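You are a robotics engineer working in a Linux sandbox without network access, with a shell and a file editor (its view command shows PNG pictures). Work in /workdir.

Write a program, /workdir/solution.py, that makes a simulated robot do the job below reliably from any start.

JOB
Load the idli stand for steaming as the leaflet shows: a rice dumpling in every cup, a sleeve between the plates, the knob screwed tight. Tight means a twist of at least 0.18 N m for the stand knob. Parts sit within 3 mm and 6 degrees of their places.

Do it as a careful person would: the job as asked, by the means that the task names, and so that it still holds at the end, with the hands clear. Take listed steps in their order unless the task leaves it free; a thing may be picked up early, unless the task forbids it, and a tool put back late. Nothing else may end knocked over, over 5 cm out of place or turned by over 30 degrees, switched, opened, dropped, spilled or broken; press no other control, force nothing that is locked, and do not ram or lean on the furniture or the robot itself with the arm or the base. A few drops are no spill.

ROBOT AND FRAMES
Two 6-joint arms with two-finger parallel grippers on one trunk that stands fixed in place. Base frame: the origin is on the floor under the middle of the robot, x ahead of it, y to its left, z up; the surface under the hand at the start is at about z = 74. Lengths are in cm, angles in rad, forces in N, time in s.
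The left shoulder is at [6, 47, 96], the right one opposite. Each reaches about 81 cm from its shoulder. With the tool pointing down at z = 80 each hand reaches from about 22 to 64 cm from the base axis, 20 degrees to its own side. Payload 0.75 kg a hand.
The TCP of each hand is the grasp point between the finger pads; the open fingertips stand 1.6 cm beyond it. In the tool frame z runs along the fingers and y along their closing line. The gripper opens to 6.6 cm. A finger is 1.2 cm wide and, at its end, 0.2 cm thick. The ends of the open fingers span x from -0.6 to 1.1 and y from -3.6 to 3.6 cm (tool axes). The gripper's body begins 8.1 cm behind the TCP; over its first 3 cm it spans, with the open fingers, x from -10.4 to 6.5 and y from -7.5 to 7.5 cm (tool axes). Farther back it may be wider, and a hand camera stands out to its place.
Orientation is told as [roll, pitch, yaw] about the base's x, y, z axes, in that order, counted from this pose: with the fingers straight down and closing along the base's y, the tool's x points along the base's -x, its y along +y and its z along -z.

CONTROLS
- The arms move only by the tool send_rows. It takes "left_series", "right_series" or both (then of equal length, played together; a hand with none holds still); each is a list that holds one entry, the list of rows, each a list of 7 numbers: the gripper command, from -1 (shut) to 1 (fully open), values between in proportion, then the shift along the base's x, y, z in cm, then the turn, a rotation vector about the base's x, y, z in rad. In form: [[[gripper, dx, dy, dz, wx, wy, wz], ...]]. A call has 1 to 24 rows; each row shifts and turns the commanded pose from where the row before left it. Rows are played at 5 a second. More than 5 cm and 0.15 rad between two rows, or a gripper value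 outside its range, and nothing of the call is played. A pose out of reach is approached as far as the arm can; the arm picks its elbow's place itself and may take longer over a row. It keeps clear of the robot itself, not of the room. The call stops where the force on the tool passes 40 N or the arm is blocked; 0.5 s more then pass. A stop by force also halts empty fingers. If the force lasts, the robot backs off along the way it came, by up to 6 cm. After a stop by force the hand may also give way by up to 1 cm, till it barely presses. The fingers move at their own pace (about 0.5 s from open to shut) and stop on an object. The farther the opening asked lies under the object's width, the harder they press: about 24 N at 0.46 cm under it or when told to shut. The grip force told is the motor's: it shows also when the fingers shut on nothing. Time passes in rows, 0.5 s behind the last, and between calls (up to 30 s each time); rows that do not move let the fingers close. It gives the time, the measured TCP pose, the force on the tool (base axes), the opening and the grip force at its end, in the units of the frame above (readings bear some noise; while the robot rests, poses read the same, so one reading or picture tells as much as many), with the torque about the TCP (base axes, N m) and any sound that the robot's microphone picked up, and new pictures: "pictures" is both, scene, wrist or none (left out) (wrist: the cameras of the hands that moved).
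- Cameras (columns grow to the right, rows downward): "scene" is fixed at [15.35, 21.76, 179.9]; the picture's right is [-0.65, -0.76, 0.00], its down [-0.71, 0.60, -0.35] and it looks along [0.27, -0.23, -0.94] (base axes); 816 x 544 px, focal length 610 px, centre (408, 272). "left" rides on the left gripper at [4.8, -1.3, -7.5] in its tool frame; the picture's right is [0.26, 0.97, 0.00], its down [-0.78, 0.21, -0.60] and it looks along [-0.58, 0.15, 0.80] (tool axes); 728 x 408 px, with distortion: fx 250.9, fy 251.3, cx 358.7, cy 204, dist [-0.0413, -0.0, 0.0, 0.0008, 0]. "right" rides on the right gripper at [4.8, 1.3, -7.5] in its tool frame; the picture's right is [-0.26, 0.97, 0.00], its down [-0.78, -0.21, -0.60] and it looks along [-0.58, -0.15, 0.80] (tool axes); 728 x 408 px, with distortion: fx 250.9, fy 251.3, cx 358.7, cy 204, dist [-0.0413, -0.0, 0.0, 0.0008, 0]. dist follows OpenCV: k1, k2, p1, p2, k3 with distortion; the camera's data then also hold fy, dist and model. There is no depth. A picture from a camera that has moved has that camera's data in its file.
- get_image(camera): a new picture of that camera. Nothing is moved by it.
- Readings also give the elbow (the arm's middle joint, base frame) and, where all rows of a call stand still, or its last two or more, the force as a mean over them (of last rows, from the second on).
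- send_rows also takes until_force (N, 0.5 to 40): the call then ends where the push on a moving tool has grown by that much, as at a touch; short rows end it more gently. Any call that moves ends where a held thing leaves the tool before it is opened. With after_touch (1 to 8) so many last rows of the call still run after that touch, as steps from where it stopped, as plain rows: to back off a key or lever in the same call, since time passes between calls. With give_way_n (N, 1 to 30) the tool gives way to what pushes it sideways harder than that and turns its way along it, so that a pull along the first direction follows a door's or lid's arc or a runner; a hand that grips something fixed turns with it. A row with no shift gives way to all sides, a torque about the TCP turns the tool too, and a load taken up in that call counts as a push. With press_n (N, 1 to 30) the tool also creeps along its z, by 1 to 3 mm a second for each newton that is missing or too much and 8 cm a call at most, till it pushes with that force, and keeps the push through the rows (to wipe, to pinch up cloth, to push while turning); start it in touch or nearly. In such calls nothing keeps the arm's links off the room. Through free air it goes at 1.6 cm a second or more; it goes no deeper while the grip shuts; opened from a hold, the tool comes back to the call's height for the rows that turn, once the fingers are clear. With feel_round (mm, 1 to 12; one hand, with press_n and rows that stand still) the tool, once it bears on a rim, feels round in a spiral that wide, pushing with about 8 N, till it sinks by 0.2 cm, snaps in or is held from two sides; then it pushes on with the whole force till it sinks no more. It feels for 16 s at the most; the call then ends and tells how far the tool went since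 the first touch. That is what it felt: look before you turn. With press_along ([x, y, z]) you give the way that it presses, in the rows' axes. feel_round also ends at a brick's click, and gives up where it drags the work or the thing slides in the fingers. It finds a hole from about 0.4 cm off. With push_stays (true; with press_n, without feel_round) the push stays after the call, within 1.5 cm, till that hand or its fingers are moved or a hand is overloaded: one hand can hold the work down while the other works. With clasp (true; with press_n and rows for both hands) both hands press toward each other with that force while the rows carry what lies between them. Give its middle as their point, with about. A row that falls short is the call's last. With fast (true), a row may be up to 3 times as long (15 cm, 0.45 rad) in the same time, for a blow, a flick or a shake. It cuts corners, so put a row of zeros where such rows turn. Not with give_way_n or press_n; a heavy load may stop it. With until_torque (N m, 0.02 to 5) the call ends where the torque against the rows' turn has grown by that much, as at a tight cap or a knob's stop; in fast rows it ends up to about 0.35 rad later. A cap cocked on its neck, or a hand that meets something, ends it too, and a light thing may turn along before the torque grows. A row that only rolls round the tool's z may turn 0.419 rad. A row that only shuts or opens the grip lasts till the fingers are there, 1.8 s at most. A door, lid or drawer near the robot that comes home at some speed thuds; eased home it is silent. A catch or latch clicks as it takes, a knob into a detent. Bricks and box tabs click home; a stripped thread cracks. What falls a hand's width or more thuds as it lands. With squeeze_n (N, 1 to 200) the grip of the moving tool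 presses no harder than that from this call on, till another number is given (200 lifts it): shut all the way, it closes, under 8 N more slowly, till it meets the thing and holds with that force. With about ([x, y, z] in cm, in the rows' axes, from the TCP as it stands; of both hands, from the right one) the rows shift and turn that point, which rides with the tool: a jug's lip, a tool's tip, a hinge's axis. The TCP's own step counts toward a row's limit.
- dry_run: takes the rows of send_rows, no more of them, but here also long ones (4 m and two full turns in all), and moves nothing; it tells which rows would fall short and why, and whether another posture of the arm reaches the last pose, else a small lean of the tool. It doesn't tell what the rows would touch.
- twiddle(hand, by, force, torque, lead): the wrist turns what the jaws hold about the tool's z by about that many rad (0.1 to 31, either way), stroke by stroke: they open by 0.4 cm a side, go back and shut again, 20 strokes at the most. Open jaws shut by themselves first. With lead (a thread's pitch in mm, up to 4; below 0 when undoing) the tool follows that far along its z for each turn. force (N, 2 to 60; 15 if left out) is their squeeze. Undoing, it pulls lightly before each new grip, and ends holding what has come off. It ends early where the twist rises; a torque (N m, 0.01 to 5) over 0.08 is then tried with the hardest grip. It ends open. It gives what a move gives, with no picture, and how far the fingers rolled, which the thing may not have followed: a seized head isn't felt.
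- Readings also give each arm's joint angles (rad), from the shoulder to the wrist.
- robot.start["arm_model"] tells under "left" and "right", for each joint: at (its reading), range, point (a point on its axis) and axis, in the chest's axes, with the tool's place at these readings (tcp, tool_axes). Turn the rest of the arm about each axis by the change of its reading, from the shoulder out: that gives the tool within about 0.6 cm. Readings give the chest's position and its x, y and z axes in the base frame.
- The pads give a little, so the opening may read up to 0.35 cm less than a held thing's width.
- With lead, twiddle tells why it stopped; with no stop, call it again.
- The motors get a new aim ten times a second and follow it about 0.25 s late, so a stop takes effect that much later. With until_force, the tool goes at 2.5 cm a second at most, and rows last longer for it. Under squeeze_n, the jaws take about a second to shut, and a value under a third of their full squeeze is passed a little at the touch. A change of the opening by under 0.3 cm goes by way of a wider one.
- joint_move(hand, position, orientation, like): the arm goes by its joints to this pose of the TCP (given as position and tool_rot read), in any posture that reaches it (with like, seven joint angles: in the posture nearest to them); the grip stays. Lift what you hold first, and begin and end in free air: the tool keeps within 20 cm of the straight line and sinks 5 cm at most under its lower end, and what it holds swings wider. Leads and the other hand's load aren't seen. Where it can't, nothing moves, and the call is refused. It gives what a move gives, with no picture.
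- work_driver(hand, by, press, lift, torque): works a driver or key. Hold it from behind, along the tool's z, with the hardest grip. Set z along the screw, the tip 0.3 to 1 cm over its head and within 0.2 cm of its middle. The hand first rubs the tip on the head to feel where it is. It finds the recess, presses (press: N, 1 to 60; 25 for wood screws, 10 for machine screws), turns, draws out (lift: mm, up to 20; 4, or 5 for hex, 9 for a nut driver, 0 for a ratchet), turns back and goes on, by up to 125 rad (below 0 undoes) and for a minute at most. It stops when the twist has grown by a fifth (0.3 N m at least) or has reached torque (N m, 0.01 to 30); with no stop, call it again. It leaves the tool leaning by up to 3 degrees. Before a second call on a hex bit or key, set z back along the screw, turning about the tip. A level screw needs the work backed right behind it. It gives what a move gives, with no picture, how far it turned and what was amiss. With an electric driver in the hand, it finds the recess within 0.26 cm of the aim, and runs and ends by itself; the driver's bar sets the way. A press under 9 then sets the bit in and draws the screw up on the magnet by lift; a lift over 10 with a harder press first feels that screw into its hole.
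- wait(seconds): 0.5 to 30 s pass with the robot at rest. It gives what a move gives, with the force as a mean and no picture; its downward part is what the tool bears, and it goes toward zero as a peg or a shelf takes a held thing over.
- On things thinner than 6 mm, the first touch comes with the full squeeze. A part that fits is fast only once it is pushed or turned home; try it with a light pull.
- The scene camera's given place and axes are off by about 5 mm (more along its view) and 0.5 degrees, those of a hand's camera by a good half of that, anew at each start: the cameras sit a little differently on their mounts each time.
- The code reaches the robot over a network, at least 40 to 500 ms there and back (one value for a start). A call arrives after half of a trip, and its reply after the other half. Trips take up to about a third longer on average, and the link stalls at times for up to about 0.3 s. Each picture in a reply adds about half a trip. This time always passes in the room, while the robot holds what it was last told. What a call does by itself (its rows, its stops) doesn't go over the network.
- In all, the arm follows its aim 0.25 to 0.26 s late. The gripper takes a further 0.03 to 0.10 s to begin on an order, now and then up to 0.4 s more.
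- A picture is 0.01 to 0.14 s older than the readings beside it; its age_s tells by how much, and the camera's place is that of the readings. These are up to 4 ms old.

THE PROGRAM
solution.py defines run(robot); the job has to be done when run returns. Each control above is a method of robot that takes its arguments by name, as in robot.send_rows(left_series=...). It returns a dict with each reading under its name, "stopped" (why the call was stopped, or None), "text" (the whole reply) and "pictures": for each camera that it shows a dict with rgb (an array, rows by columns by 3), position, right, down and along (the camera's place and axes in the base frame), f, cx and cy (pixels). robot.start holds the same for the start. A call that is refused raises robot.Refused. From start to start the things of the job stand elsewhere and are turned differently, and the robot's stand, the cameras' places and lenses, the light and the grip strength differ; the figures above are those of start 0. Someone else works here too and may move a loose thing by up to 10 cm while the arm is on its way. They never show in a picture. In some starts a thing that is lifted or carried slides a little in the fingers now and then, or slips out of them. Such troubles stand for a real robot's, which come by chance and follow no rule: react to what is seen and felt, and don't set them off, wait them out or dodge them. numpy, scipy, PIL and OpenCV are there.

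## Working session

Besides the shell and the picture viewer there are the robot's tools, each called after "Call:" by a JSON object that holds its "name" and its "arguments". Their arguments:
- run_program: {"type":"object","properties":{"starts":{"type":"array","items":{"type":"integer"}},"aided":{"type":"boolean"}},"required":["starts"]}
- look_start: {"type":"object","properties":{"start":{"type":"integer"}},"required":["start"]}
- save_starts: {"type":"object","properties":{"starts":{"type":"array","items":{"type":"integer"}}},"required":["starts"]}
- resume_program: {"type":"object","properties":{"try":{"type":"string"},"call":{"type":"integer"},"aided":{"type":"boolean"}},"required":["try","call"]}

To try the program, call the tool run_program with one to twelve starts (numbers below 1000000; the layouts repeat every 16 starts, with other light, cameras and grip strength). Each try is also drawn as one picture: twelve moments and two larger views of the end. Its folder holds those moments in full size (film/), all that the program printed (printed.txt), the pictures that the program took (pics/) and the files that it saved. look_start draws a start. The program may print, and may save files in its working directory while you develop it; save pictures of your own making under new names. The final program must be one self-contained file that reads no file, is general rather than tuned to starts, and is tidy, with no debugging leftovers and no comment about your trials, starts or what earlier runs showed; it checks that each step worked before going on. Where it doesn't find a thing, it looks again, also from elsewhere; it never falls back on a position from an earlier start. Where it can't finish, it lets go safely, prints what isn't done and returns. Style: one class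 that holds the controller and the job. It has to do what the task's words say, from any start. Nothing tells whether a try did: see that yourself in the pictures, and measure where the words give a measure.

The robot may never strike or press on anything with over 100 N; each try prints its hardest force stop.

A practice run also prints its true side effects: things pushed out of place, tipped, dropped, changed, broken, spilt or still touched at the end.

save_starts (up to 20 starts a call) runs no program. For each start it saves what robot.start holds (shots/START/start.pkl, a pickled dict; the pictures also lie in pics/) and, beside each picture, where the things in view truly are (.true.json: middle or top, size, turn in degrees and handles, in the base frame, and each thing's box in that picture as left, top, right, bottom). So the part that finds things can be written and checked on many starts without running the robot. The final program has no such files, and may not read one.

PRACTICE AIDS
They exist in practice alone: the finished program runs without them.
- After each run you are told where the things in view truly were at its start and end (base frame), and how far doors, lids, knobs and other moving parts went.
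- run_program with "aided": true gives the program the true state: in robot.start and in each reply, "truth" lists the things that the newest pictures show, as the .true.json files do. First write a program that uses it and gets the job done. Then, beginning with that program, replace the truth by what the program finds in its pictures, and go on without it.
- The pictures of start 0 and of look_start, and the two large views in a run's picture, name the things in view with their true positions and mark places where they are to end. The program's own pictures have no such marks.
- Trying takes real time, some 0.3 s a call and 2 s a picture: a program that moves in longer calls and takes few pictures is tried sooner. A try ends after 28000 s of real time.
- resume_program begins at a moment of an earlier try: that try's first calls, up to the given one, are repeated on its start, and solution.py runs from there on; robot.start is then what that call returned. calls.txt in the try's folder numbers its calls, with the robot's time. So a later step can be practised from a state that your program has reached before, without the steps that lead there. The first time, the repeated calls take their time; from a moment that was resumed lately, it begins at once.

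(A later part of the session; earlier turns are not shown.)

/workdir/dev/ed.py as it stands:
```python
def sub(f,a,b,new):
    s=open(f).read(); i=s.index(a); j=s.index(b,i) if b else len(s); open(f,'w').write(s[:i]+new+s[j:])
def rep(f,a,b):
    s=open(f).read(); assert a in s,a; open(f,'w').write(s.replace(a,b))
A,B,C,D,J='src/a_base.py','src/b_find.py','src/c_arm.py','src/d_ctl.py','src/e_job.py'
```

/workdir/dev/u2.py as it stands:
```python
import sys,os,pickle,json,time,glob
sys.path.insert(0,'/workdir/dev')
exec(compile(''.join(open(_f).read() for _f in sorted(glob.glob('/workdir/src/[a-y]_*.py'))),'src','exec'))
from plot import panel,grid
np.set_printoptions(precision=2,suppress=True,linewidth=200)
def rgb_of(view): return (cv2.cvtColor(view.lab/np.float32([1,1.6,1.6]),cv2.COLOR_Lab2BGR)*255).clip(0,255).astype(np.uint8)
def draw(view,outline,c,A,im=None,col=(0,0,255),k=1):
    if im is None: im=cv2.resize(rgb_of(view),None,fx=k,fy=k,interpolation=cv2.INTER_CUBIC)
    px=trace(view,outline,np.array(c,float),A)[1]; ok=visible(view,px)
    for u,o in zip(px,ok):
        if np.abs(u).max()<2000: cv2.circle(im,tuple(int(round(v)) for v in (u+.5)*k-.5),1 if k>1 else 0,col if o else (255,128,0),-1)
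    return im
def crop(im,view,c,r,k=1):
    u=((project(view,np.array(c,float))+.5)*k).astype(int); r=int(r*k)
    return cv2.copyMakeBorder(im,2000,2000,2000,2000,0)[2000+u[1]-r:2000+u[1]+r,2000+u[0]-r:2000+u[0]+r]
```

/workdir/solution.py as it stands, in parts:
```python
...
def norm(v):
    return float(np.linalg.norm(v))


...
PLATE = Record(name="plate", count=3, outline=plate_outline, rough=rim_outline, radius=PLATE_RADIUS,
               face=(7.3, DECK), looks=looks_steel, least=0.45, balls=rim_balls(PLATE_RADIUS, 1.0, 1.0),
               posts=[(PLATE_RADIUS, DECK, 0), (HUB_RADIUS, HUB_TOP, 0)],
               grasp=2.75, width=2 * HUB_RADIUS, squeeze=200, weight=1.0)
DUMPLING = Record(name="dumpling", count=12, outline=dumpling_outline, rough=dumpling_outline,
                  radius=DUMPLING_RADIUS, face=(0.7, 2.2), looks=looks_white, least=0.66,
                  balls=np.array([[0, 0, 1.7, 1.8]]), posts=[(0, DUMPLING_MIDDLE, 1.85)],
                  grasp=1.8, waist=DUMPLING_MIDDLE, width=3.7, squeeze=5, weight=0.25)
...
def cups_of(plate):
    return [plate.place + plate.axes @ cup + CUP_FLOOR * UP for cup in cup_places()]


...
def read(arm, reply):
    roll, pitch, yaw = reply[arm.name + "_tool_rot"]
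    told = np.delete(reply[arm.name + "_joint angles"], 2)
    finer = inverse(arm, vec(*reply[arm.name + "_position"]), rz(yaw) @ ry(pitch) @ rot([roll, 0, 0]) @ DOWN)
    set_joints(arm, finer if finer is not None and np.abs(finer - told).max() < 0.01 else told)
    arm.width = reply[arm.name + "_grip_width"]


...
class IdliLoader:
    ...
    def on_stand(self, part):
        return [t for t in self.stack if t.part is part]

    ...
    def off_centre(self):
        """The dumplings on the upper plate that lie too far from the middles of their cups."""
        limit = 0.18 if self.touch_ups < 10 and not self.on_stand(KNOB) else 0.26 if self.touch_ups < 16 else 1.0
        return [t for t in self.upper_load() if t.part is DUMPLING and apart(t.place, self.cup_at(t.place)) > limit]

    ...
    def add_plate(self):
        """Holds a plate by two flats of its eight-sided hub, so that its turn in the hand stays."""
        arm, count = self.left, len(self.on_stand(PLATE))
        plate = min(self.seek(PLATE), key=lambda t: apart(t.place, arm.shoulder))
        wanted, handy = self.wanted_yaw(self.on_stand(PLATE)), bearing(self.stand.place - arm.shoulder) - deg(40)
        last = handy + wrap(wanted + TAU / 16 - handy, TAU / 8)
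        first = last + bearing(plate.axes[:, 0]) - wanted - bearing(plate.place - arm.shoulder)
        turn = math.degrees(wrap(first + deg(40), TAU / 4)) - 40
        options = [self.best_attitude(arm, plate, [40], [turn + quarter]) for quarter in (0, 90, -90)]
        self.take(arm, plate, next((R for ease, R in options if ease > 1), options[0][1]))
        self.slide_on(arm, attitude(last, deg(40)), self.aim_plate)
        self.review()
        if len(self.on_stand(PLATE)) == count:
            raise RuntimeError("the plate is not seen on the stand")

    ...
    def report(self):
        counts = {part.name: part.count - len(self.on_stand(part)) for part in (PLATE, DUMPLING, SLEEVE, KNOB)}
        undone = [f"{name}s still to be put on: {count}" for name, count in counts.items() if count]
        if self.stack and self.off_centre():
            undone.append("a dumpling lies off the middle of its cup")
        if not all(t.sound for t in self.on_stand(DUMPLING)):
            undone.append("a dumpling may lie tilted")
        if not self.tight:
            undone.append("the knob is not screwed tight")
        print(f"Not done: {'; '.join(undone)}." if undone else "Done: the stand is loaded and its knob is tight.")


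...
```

```bash
cd /workdir; sed -n 262,364p src/e_job.py; sed -n 1,30p src/d_ctl.py
```

```text
        raise RuntimeError(f"the {part.name} is not to be got at")

    # ------------------------------------------------------------ what is on the stand

    def on_stand(self, part):
        return [t for t in self.stack if t.part is part]

    def unstack(self, things):
        self.stack = without(self.stack, things)

    def awaits_plate(self):
        return len(self.on_stand(PLATE)) == len(self.on_stand(SLEEVE))

    def rod_top(self):
        return self.stand.place + ROD_TOP * UP

    def seat(self):
        """Where the next part comes to rest on the rod."""
        height = COLLAR_TOP + HUB_TOP * len(self.on_stand(PLATE)) + SLEEVE_TOP * len(self.on_stand(SLEEVE))
        return self.stand.place + height * UP

    def shift_stand(self, place):
        shift = np.r_[(place - self.stand.place)[:2], 0]
        for t in self.stack + [self.stand]:
            t.place = t.place + shift

    def cups(self):
        """Where dumplings sit in the upper plate, the farthest from the right arm first."""
        return sorted(cups_of(self.on_stand(PLATE)[-1]), key=lambda cup: -apart(cup, self.right.shoulder))

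    def cup_at(self, place):
        return min(self.cups(), key=lambda cup: apart(cup, place))

    def upper_load(self):
        """The parts that are on the upper plate."""
        return [t for t in self.stack if t.place[2] > self.on_stand(PLATE)[-1].place[2]]

    def empty_cups(self):
        return [cup for cup in self.cups() if all(apart(cup, t.place) > 2.5 for t in self.upper_load())]

    def off_centre(self):
        """The dumplings on the upper plate that lie too far from the middles of their cups."""
        limit = 0.18 if self.touch_ups < 10 and not self.on_stand(KNOB) else 0.26 if self.touch_ups < 16 else 1.0
        return [t for t in self.upper_load() if t.part is DUMPLING and apart(t.place, self.cup_at(t.place)) > limit]

    def wanted_yaw(self, below):
        """The turn of a plate: the lowest has no cup behind the rod for the right hand, the others are staggered."""
        if not below:
            return bearing(self.stand.place - self.right.shoulder) + TAU / 8
        yaws = [bearing(t.axes[:, 0]) + (len(below) - k) * TAU / 8 for k, t in enumerate(below)]
        return yaws[0] + np.mean([wrap(yaw - yaws[0], TAU / 4) for yaw in yaws])

    def stagger_error(self):
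        """How far the upper plate is turned from sitting staggered on those below."""
        *below, plate = self.on_stand(PLATE)
        return wrap(bearing(plate.axes[:, 0]) - self.wanted_yaw(below), TAU / 4) if below else 0.0

    def update_stand(self, found):
        """Notes the stand's place and turn from a sighting of its upper plate."""
        plates = self.on_stand(PLATE)
        plate = plates[-1]
        as_one = apart(found.place, plate.place) > 0.8 or len(plates) == self.settled
        self.shift_stand(found.place)
        turn = rz(wrap(bearing(found.axes[:, 0]) - bearing(plate.axes[:, 0]), TAU / 4))
        for t in self.stack if as_one else self.upper_load() + [plate]:
            t.place, t.axes = plate.place + turn @ (t.place - plate.place), turn @ t.axes

    def locate_plate(self, view, reach):
        """The upper plate as a picture shows it, or None."""
        plate = self.on_stand(PLATE)[-1]
        hands = [in_hand(arm) for arm in self.arms if arm.held]
        view = hide(view, [hull for t in self.upper_load() + hands for hull in hulls_of(t)])
        tries = (locate(view, PLATE, plate.place, reach, 0.5, 0.01, axes) for axes in (plate.axes, None))
        return max((f for f in tries if f and abs(f.place[2] - plate.place[2]) < 1),
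                   key=lambda f: f.quality, default=None)

    def find_stand(self, view):
        """Notes the stand's place from a picture of its upper plate; gives how much too high things show."""
        found = self.locate_plate(view, 1.2)
        if found is None:
            raise RuntimeError("the stand is not where it was")
        self.update_stand(found)
        return found.place[2] - self.on_stand(PLATE)[-1].place[2]

    def trace_stand(self, view):
        """Looks all over a picture for the upper plate, in case the loaded stand was moved."""
        plate = self.on_stand(PLATE)[-1]
        found = min(survey(view, PLATE, plate.place[2]), key=lambda f: apart(f.place, plate.place), default=None)
        if found and 1.5 < apart(found.place, plate.place) < 13:
            self.update_stand(found)

    def sits(self, view, part, place, rise):
        """The part as it is seen at about a place, or None; rise is how much too high this picture shows things."""
        shown = place + rise * UP
        if part is SLEEVE:
            return make_thing(part, place) if has_sleeve(view, shown) else None
        if part is KNOB:
            height = knob_height(view, shown)
            return make_thing(part, place + max(height, 0) * UP) if height is not None and -0.7 < height < 1.2 else None
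        nearer = [t for t in self.on_stand(KNOB) if norm(t.place - view.position) < norm(place - view.position)]
        found = dumpling_in(hide(view, [hull for t in nearer for hull in hulls_of(t)]), shown)
        return found and make_thing(part, place, sound=any(t.sound for t in self.stack if norm(t.place - place) < 1))



class IdliLoader:
    """The controller of both arms, and the job."""

    def __init__(self, robot):
        self.robot = robot
        self.arms = self.left, self.right = make_arm(robot.start, "left"), make_arm(robot.start, "right")
        self.clock, self.scene_error = robot.start["time"], np.zeros(6)
        self.loose = []  # the stand and the parts that lie about, as last seen
        self.misses = []  # what was taken for a part and not found from close by
        self.lost = []  # parts that slipped or were missed, where that happened
        self.last_places = {}  # for each kind of part, where one was lost last
        self.stack = []  # the parts on the stand, in their order
        self.settled = 0  # how many plates were found rightly turned
        self.touch_ups = 0  # how often a part on the stand was set right
        self.turnings = 0  # how often a dumpling was handled to stand it on its foot
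        self.ready = self.tight = False

    # ------------------------------------------------------------ moving

    def call(self, control, **arguments):
        reply = getattr(self.robot, control)(**arguments)
        for arm in self.arms:
            read(arm, reply)
        self.clock = reply["time"]
        return reply

    def other(self, arm):
        return self.arms[arm is self.arms[0]]
```

```bash
cd /workdir; python3 - <<'EOF'
import sys; sys.path.insert(0,'dev')
from ed import *
rep(J,'''        arm, count = self.left, len(self.on_stand(PLATE))
''','''        arm, count, self.touch_ups = self.left, len(self.on_stand(PLATE)), 0
''')
rep(D,"# how often a part on the stand was set right","# how often the upper plate or a dumpling on it was set right")
rep(J,'''        if self.stack and self.off_centre():
''','''        cups = [cup for plate in self.on_stand(PLATE) for cup in cups_of(plate)]
        if any(min(norm(t.place - cup) for cup in cups) > 0.3 for t in self.on_stand(DUMPLING)):
''')
EOF
python3 dev/lint.py | grep -v "unused local"; timeout 500 python3 dev/mock.py "range(4)" 2>&1 | tail -12; cp -r src src_v12; cat src/[a-z]_*.py > solution.py; python3 -c "import ast;ast.parse(open('solution.py').read())"; grep -n "truth\|open(\|pickle\|time\.sleep\|imwrite\|print(" solution.py
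```

```text
unused globals {'run'}
unused methods {'__init__', 'work'} unknown attrs set()
long lines 0 lines 1905
  FAIL add_dumpling4 ['add_dumpling', 'review', 'gauge_cups', 'offset_in_cup', 'fit'] AttributeError("'types.SimpleNamespace' object has no attribute 'focal'")
0 gap 1.26 add_dumpling4 time 156 cpu 3
  FAIL add_dumpling4 ['add_dumpling', 'review', 'gauge_cups', 'offset_in_cup', 'fit'] AttributeError("'types.SimpleNamespace' object has no attribute 'focal'")
1 gap 1.26 add_dumpling4 time 156 cpu 2
  FAIL add_dumpling4 ['add_dumpling', 'review', 'gauge_cups', 'offset_in_cup', 'fit'] AttributeError("'types.SimpleNamespace' object has no attribute 'focal'")
2 gap 1.26 add_dumpling4 time 156 cpu 2
  FAIL add_dumpling4 ['add_dumpling', 'review', 'gauge_cups', 'offset_in_cup', 'fit'] AttributeError("'types.SimpleNamespace' object has no attribute 'focal'")
3 gap 1.26 add_dumpling4 time 157 cpu 2
1875:            print(f"Trouble: {trouble}.")
1901:        print(f"Not done: {'; '.join(undone)}." if undone else "Done: the stand is loaded and its knob is tight.")
```

```bash
cd /workdir; grep -n "dumpling_in\|report\|work()" dev/mock.py | cut -c1-220
```

```text
54:    u2.dumpling_in=lambda v,c:Record(place=c,seen=1)
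```

```bash
cd /workdir; sed -i '54a\    u2.offset_in_cup=lambda v,c:np.zeros(3)' dev/mock.py; tail -25 dev/mock.py | cut -c1-240; timeout 500 python3 dev/mock.py "range(4)" 2>&1 | tail -12
```

```text
        n=[t for t in W if t.part is part and apart(t.place,g)<1]
        return n[0].axes if n else info.last
    info.axes=axes; rel=x.release
    def release(arm,*a): info.last=in_hand(arm).axes if arm.held else info.last; rel(arm,*a)
    x.release=release; info.last=EYE
    u2.locate_rod=lambda v,f,l:Record(place=f+ROD_TOP*UP)
    x.close0=x.close_on
    def close_on(arm,t,R): info.part=t.part; x.close0(arm,t,R)
    x.close_on=close_on
    x.call=lambda *a,**k:dict(text='',stopped=None); x.send=lambda *a,**k:dict(text='',stopped=None)
    for a in x.arms: set_joints(a,joints_for(a,*x.rest_pose(a)))
    x.loose=list(W); t0=time.time(); x.sits=lambda v,part,place,rise:next((make_thing(part,place,EYE,True) for t in x.stack if t.part is part and apart(t.place,place)<.5 and abs(t.place[2]-place[2])<.9),None)
    def roll(arm,angle):
        set_joints(arm,np.r_[arm.q[:5],angle]); arm.command=arm.q; info.rolls+=1
        return .4 if info.rolls>85 else 0
    info.rolls=0; x.roll=roll; x.jump=lambda *a:None; x.ready=True
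    try:
        while x.next_step():
            info.step=x.next_step().__name__+str(len(x.stack))
            if 'add_plate' in info.step: info.await_plate=True
            x.next_step()()
    except Exception as e: print('  FAIL',info.step,[f.name for f in traceback.extract_tb(e.__traceback__)][1:],repr(e))
    print(s,'gap %.2f'%info.gap,info.where,'time %.0f cpu %.0f'%(info.len,time.time()-t0))
if __name__=='__main__':
    for s in eval(sys.argv[1]): test(s,len(sys.argv)>2)
0 gap 1.25 add_dumpling7 time 536 cpu 5
1 gap 1.25 add_dumpling7 time 538 cpu 4
2 gap 1.25 add_dumpling7 time 536 cpu 5
3 gap 1.25 add_dumpling7 time 536 cpu 5
```

Call:
{"name": "run_program", "arguments": {"starts": [2000,2001,2002,2003,2004,2005,2006,2007,2008,2009,2010,2011], "aided": false}}

```text
start 2000: the program ran to its end; ended at 1482 s after 757 calls; force stops 0; side effects: none; picture: runs/039_start2000/film.png
truly, at the start (base frame, cm): idli stand middle [52.9, 3.6, 82.2], turned 20.0 degrees; idli plate middle [48.5, 42.5, 76.5], turned 90.0 degrees; rice dumpling middle [42.7, -15.4, 76.6], turned 96.0 degrees; rice dumpling middle [43.6, -21.7, 76.6], turned 146.0 degrees; rice dumpling middle [44.0, -28.1, 76.6], turned -164.0 degrees; rice dumpling middle [44.9, -34.5, 76.6], turned -114.0 degrees; spacer sleeve middle [63.8, -14.6, 75.8], turned 96.0 degrees; idli plate middle [48.5, 25.5, 76.5], turned 107.0 degrees; rice dumpling middle [49.2, -15.0, 76.6], turned 116.0 degrees; rice dumpling middle [50.1, -21.4, 76.6], turned 166.0 degrees; rice dumpling middle [50.5, -27.8, 76.6], turned -144.0 degrees; rice dumpling middle [51.4, -34.1, 76.6], turned -94.0 degrees; spacer sleeve middle [64.0, -20.3, 75.8], turned 64.0 degrees; idli plate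 middle [62.7, 34.0, 76.5], turned 124.0 degrees; rice dumpling middle [55.7, -14.7, 76.6], turned 136.0 degrees; rice dumpling middle [56.6, -21.0, 76.6], turned -174.0 degrees
truly, at the end (base frame, cm): idli stand middle [31.5, -2.0, 82.2], turned 11.0 degrees; idli plate middle [31.5, -2.0, 77.4], turned 61.0 degrees; rice dumpling middle [27.1, -3.3, 87.7], turned 108.0 degrees; rice dumpling middle [32.9, -6.2, 87.7], turned 117.0 degrees; rice dumpling middle [30.2, 2.4, 87.7], turned 178.0 degrees; rice dumpling middle [35.7, -0.8, 87.7], turned -160.0 degrees; idli plate middle [31.5, -1.9, 82.4], turned 106.0 degrees; rice dumpling middle [29.4, -5.9, 82.7], turned 139.0 degrees; rice dumpling middle [35.4, -3.9, 82.7], turned -52.0 degrees; idli plate middle [31.4, -2.0, 87.4], turned 62.0 degrees; rice dumpling middle [32.8, -6.4, 77.7], turned 160.0 degrees; rice dumpling middle [27.2, -3.2, 77.7], turned 134.0 degrees; stand knob middle [31.5, -2.0, 90.6], turned 127.0 degrees; dumpling board middle [54.2, -24.2, 74.4], turned -84.0 degrees; plate board middle [55.5, 34.0, 74.4], turned -90.0 degrees
Trouble: the dumpling was not gripped well.
Done: the stand is loaded and its knob is tight.

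start 2001: the program ran to its end; ended at 1379 s after 768 calls; force stops 0; side effects: none; picture: runs/039_start2001/film.png
truly, at the start (base frame, cm): idli stand middle [54.2, 16.5, 82.2], turned -86.0 degrees; idli plate middle [48.5, 52.5, 76.5], turned 90.0 degrees; rice dumpling middle [44.0, -0.5, 76.6], turned 88.0 degrees; rice dumpling middle [44.0, -6.9, 76.6], turned 138.0 degrees; rice dumpling middle [43.4, -13.2, 76.6], turned -172.0 degrees; rice dumpling middle [43.4, -19.6, 76.6], turned -122.0 degrees; spacer sleeve middle [63.1, -3.9, 75.8], turned -91.0 degrees; idli plate middle [48.5, 35.5, 76.5], turned 107.0 degrees; rice dumpling middle [50.4, -1.0, 76.6], turned 108.0 degrees; rice dumpling middle [50.5, -7.4, 76.6], turned 158.0 degrees; rice dumpling middle [49.9, -13.8, 76.6], turned -152.0 degrees; rice dumpling middle [51.3, -21.8, 76.6], turned 31.0 degrees; spacer sleeve middle [64.7, -9.7, 75.8], turned 88.0 degrees; idli plate middle [62.7, 44.0, 76.5], turned 124.0 degrees; rice dumpling middle [56.9, -1.6, 76.6], turned 128.0 degrees; rice dumpling middle [57.0, -8.0, 76.6], turned 178.0 degrees
truly, at the end (base frame, cm): idli stand middle [30.8, -2.8, 82.2], turned -112.0 degrees; idli plate middle [30.7, -2.8, 77.4], turned 54.0 degrees; rice dumpling middle [35.2, -2.1, 87.7], turned -18.0 degrees; rice dumpling middle [30.0, 1.7, 87.7], turned 99.0 degrees; rice dumpling middle [31.3, -7.2, 87.7], turned -153.0 degrees; rice dumpling middle [26.3, -3.5, 87.7], turned -155.0 degrees; idli plate middle [30.8, -2.8, 82.4], turned 98.0 degrees; rice dumpling middle [34.4, -5.6, 82.7], turned -149.0 degrees; rice dumpling middle [28.1, -6.5, 82.7], turned -140.0 degrees; idli plate middle [30.7,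 -2.8, 87.4], turned 53.0 degrees; rice dumpling middle [31.4, -7.2, 77.7], turned -35.0 degrees; rice dumpling middle [26.3, -3.6, 77.7], turned 161.0 degrees; stand knob middle [30.8, -2.8, 90.6], turned -104.0 degrees; dumpling board middle [54.1, -10.8, 74.4], turned -92.0 degrees
Done: the stand is loaded and its knob is tight.

start 2002: the program ran to its end; ended at 1500 s after 880 calls; force stops 0; side effects: none; picture: runs/039_start2002/film.png
truly, at the start (base frame, cm): idli stand middle [54.6, 6.6, 82.2], turned -108.0 degrees; idli plate middle [48.5, 42.5, 76.5], turned 90.0 degrees; rice dumpling middle [43.4, -9.5, 76.6], turned 86.0 degrees; rice dumpling middle [43.3, -16.0, 76.6], turned 136.0 degrees; rice dumpling middle [42.6, -22.3, 76.6], turned -174.0 degrees; rice dumpling middle [42.5, -28.7, 76.6], turned -124.0 degrees; spacer sleeve middle [64.4, -12.3, 75.8], turned 86.0 degrees; idli plate middle [48.5, 25.5, 76.5], turned 107.0 degrees; rice dumpling middle [49.9, -10.3, 76.6], turned 106.0 degrees; rice dumpling middle [49.8, -16.7, 76.6], turned 156.0 degrees; rice dumpling middle [49.1, -23.0, 76.6], turned -154.0 degrees; rice dumpling middle [49.0, -29.4, 76.6], turned -104.0 degrees; spacer sleeve middle [63.9, -17.8, 75.8], turned 12.0 degrees; idli plate middle [62.7, 34.0, 76.5], turned 124.0 degrees; rice dumpling middle [56.4, -11.0, 76.6], turned 126.0 degrees; rice dumpling middle [56.3, -17.4, 76.6], turned 176.0 degrees
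truly, at the end (base frame, cm): idli stand middle [30.8, -2.4, 82.2], turned -121.0 degrees; idli plate middle [30.8, -2.5, 77.4], turned 61.0 degrees; rice dumpling middle [35.2, -1.1, 87.6], turned 41.0 degrees; rice dumpling middle [29.5, 1.8, 87.7], turned -177.0 degrees; rice dumpling middle [32.1, -6.7, 87.7], turned -80.0 degrees; rice dumpling middle [26.4, -3.8, 87.7], turned -20.0 degrees; idli plate middle [30.8, -2.5, 82.4], turned 107.0 degrees; rice dumpling middle [34.7, -4.5, 82.7], turned -121.0 degrees; rice dumpling middle [28.6, -6.4, 82.7], turned -65.0 degrees; idli plate middle [30.8, -2.5, 87.4], turned 62.0 degrees; rice dumpling middle [26.4, -3.8, 77.7], turned 175.0 degrees; rice dumpling middle [32.2, -6.7, 77.7], turned -47.0 degrees; stand knob middle [30.8, -2.4, 90.6], turned 93.0 degrees; dumpling board middle [53.4, -20.1, 74.4], turned -94.0 degrees; plate board middle [55.5, 34.0, 74.4], turned -90.0 degrees
Trouble: the right arm was stopped.
Trouble: the sleeve is not where it was.
Trouble: the right arm was stopped.
Done: the stand is loaded and its knob is tight.

start 2003: the program ran to its end; ended at 1614 s after 845 calls; force stops 0; side effects: none; picture: runs/039_start2003/film.png
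truly, at the start (base frame, cm): idli stand middle [54.5, 15.4, 82.2], turned -64.0 degrees; idli plate middle [48.5, 52.5, 76.5], turned 90.0 degrees; rice dumpling middle [44.5, -3.4, 76.6], turned 91.0 degrees; rice dumpling middle [44.9, -9.7, 76.6], turned 141.0 degrees; rice dumpling middle [44.7, -16.2, 76.6], turned -169.0 degrees; rice dumpling middle [45.1, -22.5, 76.6], turned -119.0 degrees; spacer sleeve middle [65.6, -4.3, 75.8], turned 91.0 degrees; idli plate middle [48.5, 35.5, 76.5], turned 107.0 degrees; rice dumpling middle [51.0, -3.5, 76.6], turned 111.0 degrees; rice dumpling middle [51.4, -9.9, 76.6], turned 161.0 degrees; rice dumpling middle [51.2, -16.3, 76.6], turned -149.0 degrees; rice dumpling middle [51.6, -22.7, 76.6], turned -99.0 degrees; spacer sleeve middle [65.7, -11.3, 75.8], turned 91.0 degrees; idli plate middle [62.7, 44.0, 76.5], turned 124.0 degrees; rice dumpling middle [57.5, -3.7, 76.6], turned 131.0 degrees; rice dumpling middle [57.9, -10.1, 76.6], turned -179.0 degrees
truly, at the end (base frame, cm): idli stand middle [30.6, -2.5, 82.2], turned -66.0 degrees; idli plate middle [30.6, -2.5, 77.4], turned 56.0 degrees; rice dumpling middle [31.4, -6.7, 87.7], turned 46.0 degrees; rice dumpling middle [34.9, -1.5, 87.7], turned 111.0 degrees; rice dumpling middle [29.7, 2.0, 87.7], turned -137.0 degrees; rice dumpling middle [28.2, -6.1, 82.7], turned -95.0 degrees; idli plate middle [30.6, -2.5, 82.4], turned 101.0 degrees; rice dumpling middle [34.2, -5.1, 82.7], turned 169.0 degrees; rice dumpling middle [26.1, -3.2, 87.7], turned -177.0 degrees; idli plate middle [30.6, -2.4, 87.4], turned 56.0 degrees; rice dumpling middle [31.5, -7.0, 77.7], turned -142.0 degrees; rice dumpling middle [26.1, -3.3, 77.7], turned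 170.0 degrees; stand knob middle [30.6, -2.5, 90.6], turned -16.0 degrees; dumpling board middle [55.3, -13.0, 74.4], turned -89.0 degrees
Trouble: the stand slipped out of the fingers.
Trouble: the right arm was stopped.
Trouble: the sleeve slipped out of the fingers.
Done: the stand is loaded and its knob is tight.

start 2004: the program ran to its end; ended at 1421 s after 876 calls; force stops 0; side effects: none; picture: runs/039_start2004/film.png
truly, at the start (base frame, cm): idli stand middle [53.1, 6.3, 82.2], turned -90.0 degrees; idli plate middle [48.5, 42.5, 76.5], turned 90.0 degrees; rice dumpling middle [43.5, -9.5, 76.6], turned 91.0 degrees; rice dumpling middle [43.9, -15.9, 76.6], turned 141.0 degrees; rice dumpling middle [43.7, -22.3, 76.6], turned -169.0 degrees; rice dumpling middle [44.2, -28.7, 76.6], turned -119.0 degrees; spacer sleeve middle [63.9, -8.7, 75.8], turned 133.0 degrees; idli plate middle [48.5, 25.5, 76.5], turned 107.0 degrees; rice dumpling middle [50.0, -9.7, 76.6], turned 111.0 degrees; rice dumpling middle [50.4, -16.1, 76.6], turned 161.0 degrees; rice dumpling middle [50.2, -22.5, 76.6], turned -149.0 degrees; rice dumpling middle [50.7, -28.9, 76.6], turned -99.0 degrees; spacer sleeve middle [64.8, -17.6, 75.8], turned 91.0 degrees; idli plate middle [62.7, 34.0, 76.5], turned 124.0 degrees; rice dumpling middle [56.5, -9.9, 76.6], turned 131.0 degrees; rice dumpling middle [56.9, -16.3, 76.6], turned -179.0 degrees
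truly, at the end (base frame, cm): idli stand middle [30.2, -2.6, 82.2], turned -105.0 degrees; idli plate middle [30.2, -2.7, 77.4], turned 61.0 degrees; rice dumpling middle [31.4, -6.9, 87.7], turned 66.0 degrees; rice dumpling middle [34.5, -1.3, 87.7], turned 150.0 degrees; rice dumpling middle [29.0, 1.9, 87.7], turned -57.0 degrees; rice dumpling middle [28.0, -6.6, 82.7], turned -24.0 degrees; idli plate middle [30.2, -2.6, 82.4], turned 106.0 degrees; rice dumpling middle [34.1, -4.7, 82.7], turned -63.0 degrees; rice dumpling middle [26.0, -4.0, 77.7], turned -138.0 degrees; idli plate middle [30.2, -2.5, 87.4], turned 61.0 degrees; rice dumpling middle [26.0, -3.6, 87.7], turned 150.0 degrees; rice dumpling middle [31.5, -6.9, 77.7], turned -98.0 degrees; stand knob middle [30.2, -2.6, 90.6], turned 119.0 degrees; dumpling board middle [54.3, -19.2, 74.4], turned -89.0 degrees; plate board middle [55.5, 34.0, 74.4], turned -90.0 degrees
Trouble: the right arm was stopped.
Trouble: the right arm was stopped.
Done: the stand is loaded and its knob is tight.

start 2005: the program ran to its end; ended at 1366 s after 681 calls; force stops 0; side effects: none; picture: runs/039_start2005/film.png
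truly, at the start (base frame, cm): idli stand middle [55.1, 14.2, 82.2], turned -66.0 degrees; idli plate middle [48.5, 52.5, 76.5], turned 90.0 degrees; rice dumpling middle [43.3, -1.4, 76.6], turned 89.0 degrees; rice dumpling middle [43.5, -7.8, 76.6], turned 139.0 degrees; rice dumpling middle [43.1, -14.2, 76.6], turned -171.0 degrees; rice dumpling middle [43.2, -20.6, 76.6], turned -121.0 degrees; spacer sleeve middle [64.3, -3.2, 75.8], turned 89.0 degrees; idli plate middle [48.5, 35.5, 76.5], turned 107.0 degrees; rice dumpling middle [49.8, -1.8, 76.6], turned 109.0 degrees; rice dumpling middle [50.0, -8.2, 76.6], turned 159.0 degrees; rice dumpling middle [49.6, -14.6, 76.6], turned -151.0 degrees; rice dumpling middle [49.7, -21.0, 76.6], turned -101.0 degrees; spacer sleeve middle [64.2, -10.2, 75.8], turned 89.0 degrees; idli plate middle [62.7, 44.0, 76.5], turned 124.0 degrees; rice dumpling middle [56.3, -2.3, 76.6], turned 129.0 degrees; rice dumpling middle [56.5, -8.7, 76.6], turned 179.0 degrees
truly, at the end (base frame, cm): idli stand middle [30.3, -2.8, 82.2], turned -86.0 degrees; idli plate middle [30.3, -2.9, 77.4], turned 59.0 degrees; rice dumpling middle [34.7, -1.7, 87.6], turned -22.0 degrees; rice dumpling middle [29.2, 1.5, 87.7], turned 105.0 degrees; rice dumpling middle [31.2, -7.2, 87.7], turned -147.0 degrees; rice dumpling middle [25.8, -3.9, 87.7], turned -103.0 degrees; idli plate middle [30.3, -2.9, 82.4], turned 104.0 degrees; rice dumpling middle [27.9, -6.7, 82.7], turned -129.0 degrees; rice dumpling middle [34.1, -5.1, 82.7], turned -29.0 degrees; idli plate middle [30.2, -2.8, 87.4], turned 59.0 degrees; rice dumpling middle [25.8, -3.9, 77.7], turned -174.0 degrees; rice dumpling middle [31.4, -7.2, 77.7], turned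 -108.0 degrees; stand knob middle [30.3, -2.8, 90.6], turned 175.0 degrees; dumpling board middle [53.7, -11.5, 74.4], turned -91.0 degrees
Done: the stand is loaded and its knob is tight.

start 2006: the program ran to its end; ended at 1505 s after 706 calls; force stops 0; side effects: none; picture: runs/039_start2006/film.png
truly, at the start (base frame, cm): idli stand middle [52.5, 11.4, 82.2], turned -85.0 degrees; idli plate middle [48.5, 47.5, 76.5], turned 90.0 degrees; rice dumpling middle [42.7, -4.7, 76.6], turned -173.0 degrees; rice dumpling middle [44.0, -11.1, 76.6], turned 139.0 degrees; rice dumpling middle [43.5, -17.5, 76.6], turned -171.0 degrees; rice dumpling middle [43.7, -23.9, 76.6], turned -121.0 degrees; spacer sleeve middle [64.9, -6.5, 75.8], turned 89.0 degrees; idli plate middle [48.5, 30.5, 76.5], turned 107.0 degrees; rice dumpling middle [50.3, -5.2, 76.6], turned 109.0 degrees; rice dumpling middle [50.5, -11.6, 76.6], turned 159.0 degrees; rice dumpling middle [50.0, -18.0, 76.6], turned -151.0 degrees; rice dumpling middle [50.2, -24.4, 76.6], turned -101.0 degrees; spacer sleeve middle [64.7, -13.5, 75.8], turned 89.0 degrees; idli plate middle [62.7, 39.0, 76.5], turned 124.0 degrees; rice dumpling middle [56.8, -5.6, 76.6], turned 129.0 degrees; rice dumpling middle [57.0, -12.0, 76.6], turned 179.0 degrees
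truly, at the end (base frame, cm): idli stand middle [30.2, -2.6, 82.2], turned -104.0 degrees; idli plate middle [30.3, -2.6, 77.4], turned 64.0 degrees; rice dumpling middle [28.8, 1.6, 87.7], turned 148.0 degrees; rice dumpling middle [34.5, -1.2, 87.7], turned 174.0 degrees; rice dumpling middle [26.0, -4.1, 87.6], turned -154.0 degrees; rice dumpling middle [31.7, -6.8, 87.7], turned -85.0 degrees; idli plate middle [30.2, -2.6, 82.4], turned 109.0 degrees; rice dumpling middle [28.3, -6.6, 82.7], turned -123.0 degrees; idli plate middle [30.2, -2.6, 87.4], turned 64.0 degrees; rice dumpling middle [25.9, -4.1, 77.7], turned 174.0 degrees; rice dumpling middle [31.8, -6.8, 77.7], turned -47.0 degrees; stand knob middle [30.2, -2.6, 90.6], turned -150.0 degrees; dumpling board middle [54.2, -14.8, 74.4], turned -91.0 degrees
Done: the stand is loaded and its knob is tight.

start 2007: the program ran to its end; ended at 1075 s after 650 calls; force stops 0; side effects: none; picture: runs/039_start2007/film.png
truly, at the start (base frame, cm): idli stand middle [60.0, 5.9, 82.2], turned -106.0 degrees; idli plate middle [48.5, 42.5, 76.5], turned 90.0 degrees; rice dumpling middle [43.5, -10.3, 76.6], turned 94.0 degrees; rice dumpling middle [44.2, -16.7, 76.6], turned 144.0 degrees; rice dumpling middle [44.3, -23.1, 76.6], turned -166.0 degrees; rice dumpling middle [45.1, -29.4, 76.6], turned -116.0 degrees; spacer sleeve middle [64.6, -10.3, 75.8], turned 94.0 degrees; idli plate middle [48.5, 25.5, 76.5], turned 107.0 degrees; rice dumpling middle [50.0, -10.2, 76.6], turned 114.0 degrees; rice dumpling middle [50.7, -16.5, 76.6], turned 164.0 degrees; rice dumpling middle [50.9, -22.9, 76.6], turned -146.0 degrees; rice dumpling middle [51.6, -29.3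, 76.6], turned -96.0 degrees; spacer sleeve middle [63.4, -17.7, 75.8], turned -82.0 degrees; idli plate middle [62.7, 34.0, 76.5], turned 124.0 degrees; rice dumpling middle [56.5, -10.0, 76.6], turned 134.0 degrees; rice dumpling middle [57.2, -16.4, 76.6], turned -176.0 degrees
truly, at the end (base frame, cm): idli stand middle [31.3, -2.7, 82.2], turned -137.0 degrees; idli plate middle [31.3, -2.8, 77.4], turned 58.0 degrees; rice dumpling middle [32.1, -7.1, 87.7], turned 69.0 degrees; rice dumpling middle [26.8, -3.8, 87.7], turned 157.0 degrees; rice dumpling middle [35.6, -1.7, 87.7], turned -93.0 degrees; rice dumpling middle [30.3, 1.6, 87.7], turned 6.0 degrees; idli plate middle [31.2, -2.7, 82.4], turned 103.0 degrees; rice dumpling middle [28.8, -6.5, 82.7], turned 133.0 degrees; rice dumpling middle [35.2, -5.1, 82.7], turned -126.0 degrees; idli plate middle [31.3, -2.8, 87.4], turned 58.0 degrees; rice dumpling middle [26.9, -3.8, 77.7], turned 71.0 degrees; rice dumpling middle [32.3, -7.1, 77.7], turned -90.0 degrees; stand knob middle [31.3, -2.7, 90.6], turned 97.0 degrees; dumpling board middle [54.7, -19.5, 74.4], turned -86.0 degrees; plate board middle [55.5, 34.0, 74.4], turned -90.0 degrees
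Trouble: the dumpling is not where it was.
Done: the stand is loaded and its knob is tight.

start 2008: the program ran to its end; ended at 1292 s after 792 calls; force stops 0; side effects: none; picture: runs/039_start2008/film.png
truly, at the start (base frame, cm): idli stand middle [55.6, 3.2, 82.2], turned -103.0 degrees; idli plate middle [48.5, 42.5, 76.5], turned 90.0 degrees; rice dumpling middle [44.0, -12.7, 76.6], turned 86.0 degrees; rice dumpling middle [43.8, -19.1, 76.6], turned 136.0 degrees; rice dumpling middle [43.0, -25.4, 76.6], turned -174.0 degrees; rice dumpling middle [41.8, -31.3, 76.6], turned 30.0 degrees; spacer sleeve middle [64.9, -15.6, 75.8], turned 86.0 degrees; idli plate middle [48.5, 25.5, 76.5], turned 107.0 degrees; rice dumpling middle [50.4, -13.4, 76.6], turned 106.0 degrees; rice dumpling middle [50.2, -19.8, 76.6], turned 156.0 degrees; rice dumpling middle [49.5, -26.2, 76.6], turned -154.0 degrees; rice dumpling middle [49.3, -32.6, 76.6], turned -104.0 degrees; spacer sleeve middle [64.4, -22.6, 75.8], turned 86.0 degrees; idli plate middle [62.7, 34.0, 76.5], turned 124.0 degrees; rice dumpling middle [56.9, -14.2, 76.6], turned 126.0 degrees; rice dumpling middle [56.7, -20.6, 76.6], turned 176.0 degrees
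truly, at the end (base frame, cm): idli stand middle [31.2, -2.4, 82.2], turned -118.0 degrees; idli plate middle [31.2, -2.4, 77.4], turned 53.0 degrees; rice dumpling middle [35.6, -1.5, 87.7], turned 68.0 degrees; rice dumpling middle [30.5, 2.2, 87.6], turned 177.0 degrees; rice dumpling middle [31.8, -6.7, 87.7], turned 155.0 degrees; rice dumpling middle [26.9, -3.0, 87.6], turned 128.0 degrees; idli plate middle [31.3, -2.4, 82.4], turned 100.0 degrees; rice dumpling middle [34.8, -4.9, 82.7], turned -135.0 degrees; rice dumpling middle [28.6, -6.0, 82.7], turned -67.0 degrees; idli plate middle [31.2, -2.4, 87.4], turned 54.0 degrees; rice dumpling middle [31.7, -6.9, 77.7], turned -122.0 degrees; rice dumpling middle [26.7, -3.0, 77.7], turned -133.0 degrees; stand knob middle [31.2, -2.4, 90.6], turned 84.0 degrees; dumpling board middle [53.8, -23.3, 74.4], turned -94.0 degrees; plate board middle [55.5, 34.0, 74.4], turned -90.0 degrees
Trouble: the sleeve is not where it was.
Done: the stand is loaded and its knob is tight.

start 2009: the program ran to its end; ended at 1568 s after 933 calls; force stops 0; side effects: none; picture: runs/039_start2009/film.png
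truly, at the start (base frame, cm): idli stand middle [53.2, 7.1, 82.2], turned -76.0 degrees; idli plate middle [48.5, 42.5, 76.5], turned 90.0 degrees; rice dumpling middle [44.2, -9.1, 76.6], turned 88.0 degrees; rice dumpling middle [44.2, -15.5, 76.6], turned 138.0 degrees; rice dumpling middle [43.7, -21.9, 76.6], turned -172.0 degrees; rice dumpling middle [43.7, -28.3, 76.6], turned -122.0 degrees; spacer sleeve middle [65.2, -11.3, 75.8], turned 88.0 degrees; idli plate middle [48.5, 25.5, 76.5], turned 107.0 degrees; rice dumpling middle [50.7, -9.6, 76.6], turned 108.0 degrees; rice dumpling middle [50.7, -16.0, 76.6], turned 158.0 degrees; rice dumpling middle [50.2, -22.4, 76.6], turned -152.0 degrees; rice dumpling middle [50.2, -28.8, 76.6], turned -102.0 degrees; spacer sleeve middle [64.9, -18.3, 75.8], turned 88.0 degrees; idli plate middle [62.7, 34.0, 76.5], turned 124.0 degrees; rice dumpling middle [57.2, -10.2, 76.6], turned 128.0 degrees; rice dumpling middle [57.2, -16.6, 76.6], turned 178.0 degrees
truly, at the end (base frame, cm): idli stand middle [30.4, -2.0, 82.2], turned -83.0 degrees; idli plate middle [30.4, -2.0, 77.4], turned 58.0 degrees; rice dumpling middle [28.1, -5.7, 82.7], turned 105.0 degrees; rice dumpling middle [34.2, -4.4, 82.7], turned -154.0 degrees; rice dumpling middle [34.9, -0.9, 87.7], turned -165.0 degrees; rice dumpling middle [29.4, 2.5, 87.7], turned -151.0 degrees; idli plate middle [30.4, -2.0, 82.4], turned 103.0 degrees; rice dumpling middle [31.3, -6.3, 87.6], turned -91.0 degrees; rice dumpling middle [26.1, -2.9, 87.7], turned 35.0 degrees; idli plate middle [30.4, -2.0, 87.4], turned 57.0 degrees; rice dumpling middle [26.0, -3.1, 77.7], turned 170.0 degrees; rice dumpling middle [31.5, -6.4, 77.7], turned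 -45.0 degrees; stand knob middle [30.4, -2.0, 90.6], turned -88.0 degrees; dumpling board middle [54.4, -19.4, 74.4], turned -92.0 degrees; plate board middle [55.5, 34.0, 74.4], turned -90.0 degrees
Trouble: the right arm was stopped.
Trouble: the right arm was stopped.
Trouble: the right arm was stopped.
Done: the stand is loaded and its knob is tight.

start 2010: the program ran to its end; ended at 1273 s after 646 calls; force stops 0; side effects: none; picture: runs/039_start2010/film.png
truly, at the start (base frame, cm): idli stand middle [54.5, 9.9, 82.2], turned -79.0 degrees; idli plate middle [48.5, 47.5, 76.5], turned 90.0 degrees; rice dumpling middle [43.3, -6.0, 76.6], turned 89.0 degrees; rice dumpling middle [43.5, -12.4, 76.6], turned 139.0 degrees; rice dumpling middle [43.2, -18.8, 76.6], turned -171.0 degrees; rice dumpling middle [43.4, -25.2, 76.6], turned -121.0 degrees; spacer sleeve middle [64.4, -7.7, 75.8], turned 89.0 degrees; idli plate middle [48.5, 30.5, 76.5], turned 107.0 degrees; rice dumpling middle [49.8, -6.4, 76.6], turned 109.0 degrees; rice dumpling middle [50.0, -12.8, 76.6], turned 159.0 degrees; rice dumpling middle [49.6, -19.2, 76.6], turned -151.0 degrees; rice dumpling middle [49.9, -25.6, 76.6], turned -101.0 degrees; spacer sleeve middle [62.9, -16.2, 75.8], turned 174.0 degrees; idli plate middle [62.7, 39.0, 76.5], turned 124.0 degrees; rice dumpling middle [56.3, -6.8, 76.6], turned 129.0 degrees; rice dumpling middle [56.5, -13.2, 76.6], turned 179.0 degrees
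truly, at the end (base frame, cm): idli stand middle [30.9, -2.0, 82.2], turned -97.0 degrees; idli plate middle [30.9, -2.1, 77.4], turned 59.0 degrees; rice dumpling middle [32.1, -6.3, 87.7], turned 49.0 degrees; rice dumpling middle [35.3, -0.9, 87.7], turned 127.0 degrees; rice dumpling middle [26.6, -3.1, 87.7], turned -155.0 degrees; rice dumpling middle [29.7, 2.3, 87.7], turned -128.0 degrees; idli plate middle [31.0, -2.0, 82.4], turned 105.0 degrees; rice dumpling middle [28.7, -5.8, 82.7], turned -124.0 degrees; rice dumpling middle [35.0, -4.1, 82.7], turned -23.0 degrees; idli plate middle [30.9, -2.1, 87.4], turned 60.0 degrees; rice dumpling middle [32.1, -6.4, 77.7], turned -139.0 degrees; rice dumpling middle [26.6, -3.2, 77.7], turned 173.0 degrees; stand knob middle [30.9, -2.0, 90.6], turned -84.0 degrees; dumpling board middle [53.8, -16.1, 74.4], turned -91.0 degrees
Done: the stand is loaded and its knob is tight.

start 2011: the program ran to its end; ended at 1943 s after 944 calls; force stops 0; side effects: none; picture: runs/039_start2011/film.png
truly, at the start (base frame, cm): idli stand middle [61.3, 5.3, 82.2], turned -99.0 degrees; idli plate middle [48.5, 42.5, 76.5], turned 90.0 degrees; rice dumpling middle [42.7, -10.8, 76.6], turned 93.0 degrees; rice dumpling middle [43.4, -17.2, 76.6], turned 143.0 degrees; rice dumpling middle [43.5, -23.6, 76.6], turned -167.0 degrees; rice dumpling middle [44.2, -30.0, 76.6], turned -117.0 degrees; spacer sleeve middle [63.9, -11.0, 75.8], turned 93.0 degrees; idli plate middle [48.5, 25.5, 76.5], turned 107.0 degrees; rice dumpling middle [49.2, -10.7, 76.6], turned 113.0 degrees; rice dumpling middle [49.9, -17.1, 76.6], turned 163.0 degrees; rice dumpling middle [50.0, -23.5, 76.6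], turned -147.0 degrees; rice dumpling middle [50.7, -29.9, 76.6], turned -97.0 degrees; spacer sleeve middle [64.3, -18.0, 75.8], turned 93.0 degrees; idli plate middle [62.7, 34.0, 76.5], turned 124.0 degrees; rice dumpling middle [55.8, -10.7, 76.6], turned 133.0 degrees; rice dumpling middle [56.4, -17.0, 76.6], turned -177.0 degrees
truly, at the end (base frame, cm): idli stand middle [31.4, -2.2, 82.2], turned 175.0 degrees; idli plate middle [31.4, -2.3, 77.4], turned 63.0 degrees; rice dumpling middle [27.0, -3.6, 87.7], turned 40.0 degrees; rice dumpling middle [32.8, -6.5, 87.7], turned 171.0 degrees; rice dumpling middle [30.0, 2.0, 87.7], turned -175.0 degrees; rice dumpling middle [35.6, -0.9, 87.7], turned -170.0 degrees; idli plate middle [31.4, -2.3, 82.4], turned 107.0 degrees; rice dumpling middle [29.2, -6.2, 82.7], turned 135.0 degrees; rice dumpling middle [27.4, -0.1, 82.7], turned 148.0 degrees; rice dumpling middle [35.3, -4.5, 82.7], turned -59.0 degrees; idli plate middle [31.4, -2.3, 87.4], turned 62.0 degrees; rice dumpling middle [32.8, -6.4, 77.7], turned 156.0 degrees; rice dumpling middle [27.0, -3.5, 77.7], turned 129.0 degrees; stand knob middle [30.9, -22.4, 75.4], turned -77.0 degrees; dumpling board middle [53.9, -20.1, 74.4], turned -87.0 degrees; plate board middle [55.5, 34.0, 74.4], turned -90.0 degrees
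Trouble: the left arm was stopped.
Trouble: the right arm was stopped.
Trouble: the knob is not where it was.
Trouble: the knob is not where it was.
Trouble: the knob is not where it was.
Trouble: no knob is to be seen.
Trouble: the knob is not where it was.
Not done: knobs still to be put on: 1; the knob is not screwed tight.
```

```bash
cd /workdir; ls runs/039_start2011 runs/039_start2011/film; ls runs/039_start2011/pics | wc -l; ls runs/039_start2011/pics | tail -70 | tr '\n' ' '; tail -130 runs/039_start2011/calls.txt | cut -c1-160 | head -20; cmp solution.py <(cat src/[a-z]_*.py) && echo same
```

```text
runs/039_start2011:
calls.txt
film
film.png
pics
printed.txt
solution.py

runs/039_start2011/film:
00_0s.png
01_81s.png
02_128s.png
03_261s.png
04_387s.png
05_657s.png
06_808s.png
07_1013s.png
08_1190s.png
09_1641s.png
10_1835s.png
11_1943s.png
502
905_left.json 905_left.png 907_left.json 907_left.png 910_left.json 910_left.png 912_left.json 912_left.png 914_left.json 914_left.png 918_left.json 918_left.png 920_left.json 920_left.png 922_left.json 922_left.png 925_left.json 925_left.png 927_left.json 927_left.png 929_left.json 929_left.png 932_left.json 932_left.png 934_left.json 934_left.png 936_left.json 936_left.png 939_left.json 939_left.png 941_left.json 941_left.png 943_left.json 943_left.png 946_left.json 946_left.png 948_left.json 948_left.png 950_left.json 950_left.png 957_scene.json 957_scene.png 959_right.json 959_right.png 962_right.json 962_right.png 964_scene.json 964_scene.png 967_right.json 967_right.png 969_right.json 969_right.png 971_right.json 971_right.png 974_right.json 974_right.png 976_right.json 976_right.png 978_right.json 978_right.png 982_right.json 982_right.png 990_scene.json 990_scene.png 992_right.json 992_right.png 995_right.json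 995_right.png 998_right.json 998_right.png 815 1606.1 s send_rows
816 1606.2 s get_image
817 1611.2 s send_rows
818 1611.3 s get_image
819 1619.6 s send_rows
820 1623.0 s send_rows
821 1623.0 s get_image
822 1626.2 s send_rows
823 1626.3 s get_image
824 1631.3 s send_rows
825 1631.3 s get_image
826 1641.3 s send_rows
827 1645.9 s send_rows
828 1645.9 s get_image
829 1650.5 s send_rows
830 1650.6 s get_image
831 1653.6 s send_rows
832 1653.7 s get_image
833 1664.0 s send_rows
834 1667.7 s send_rows
same
```

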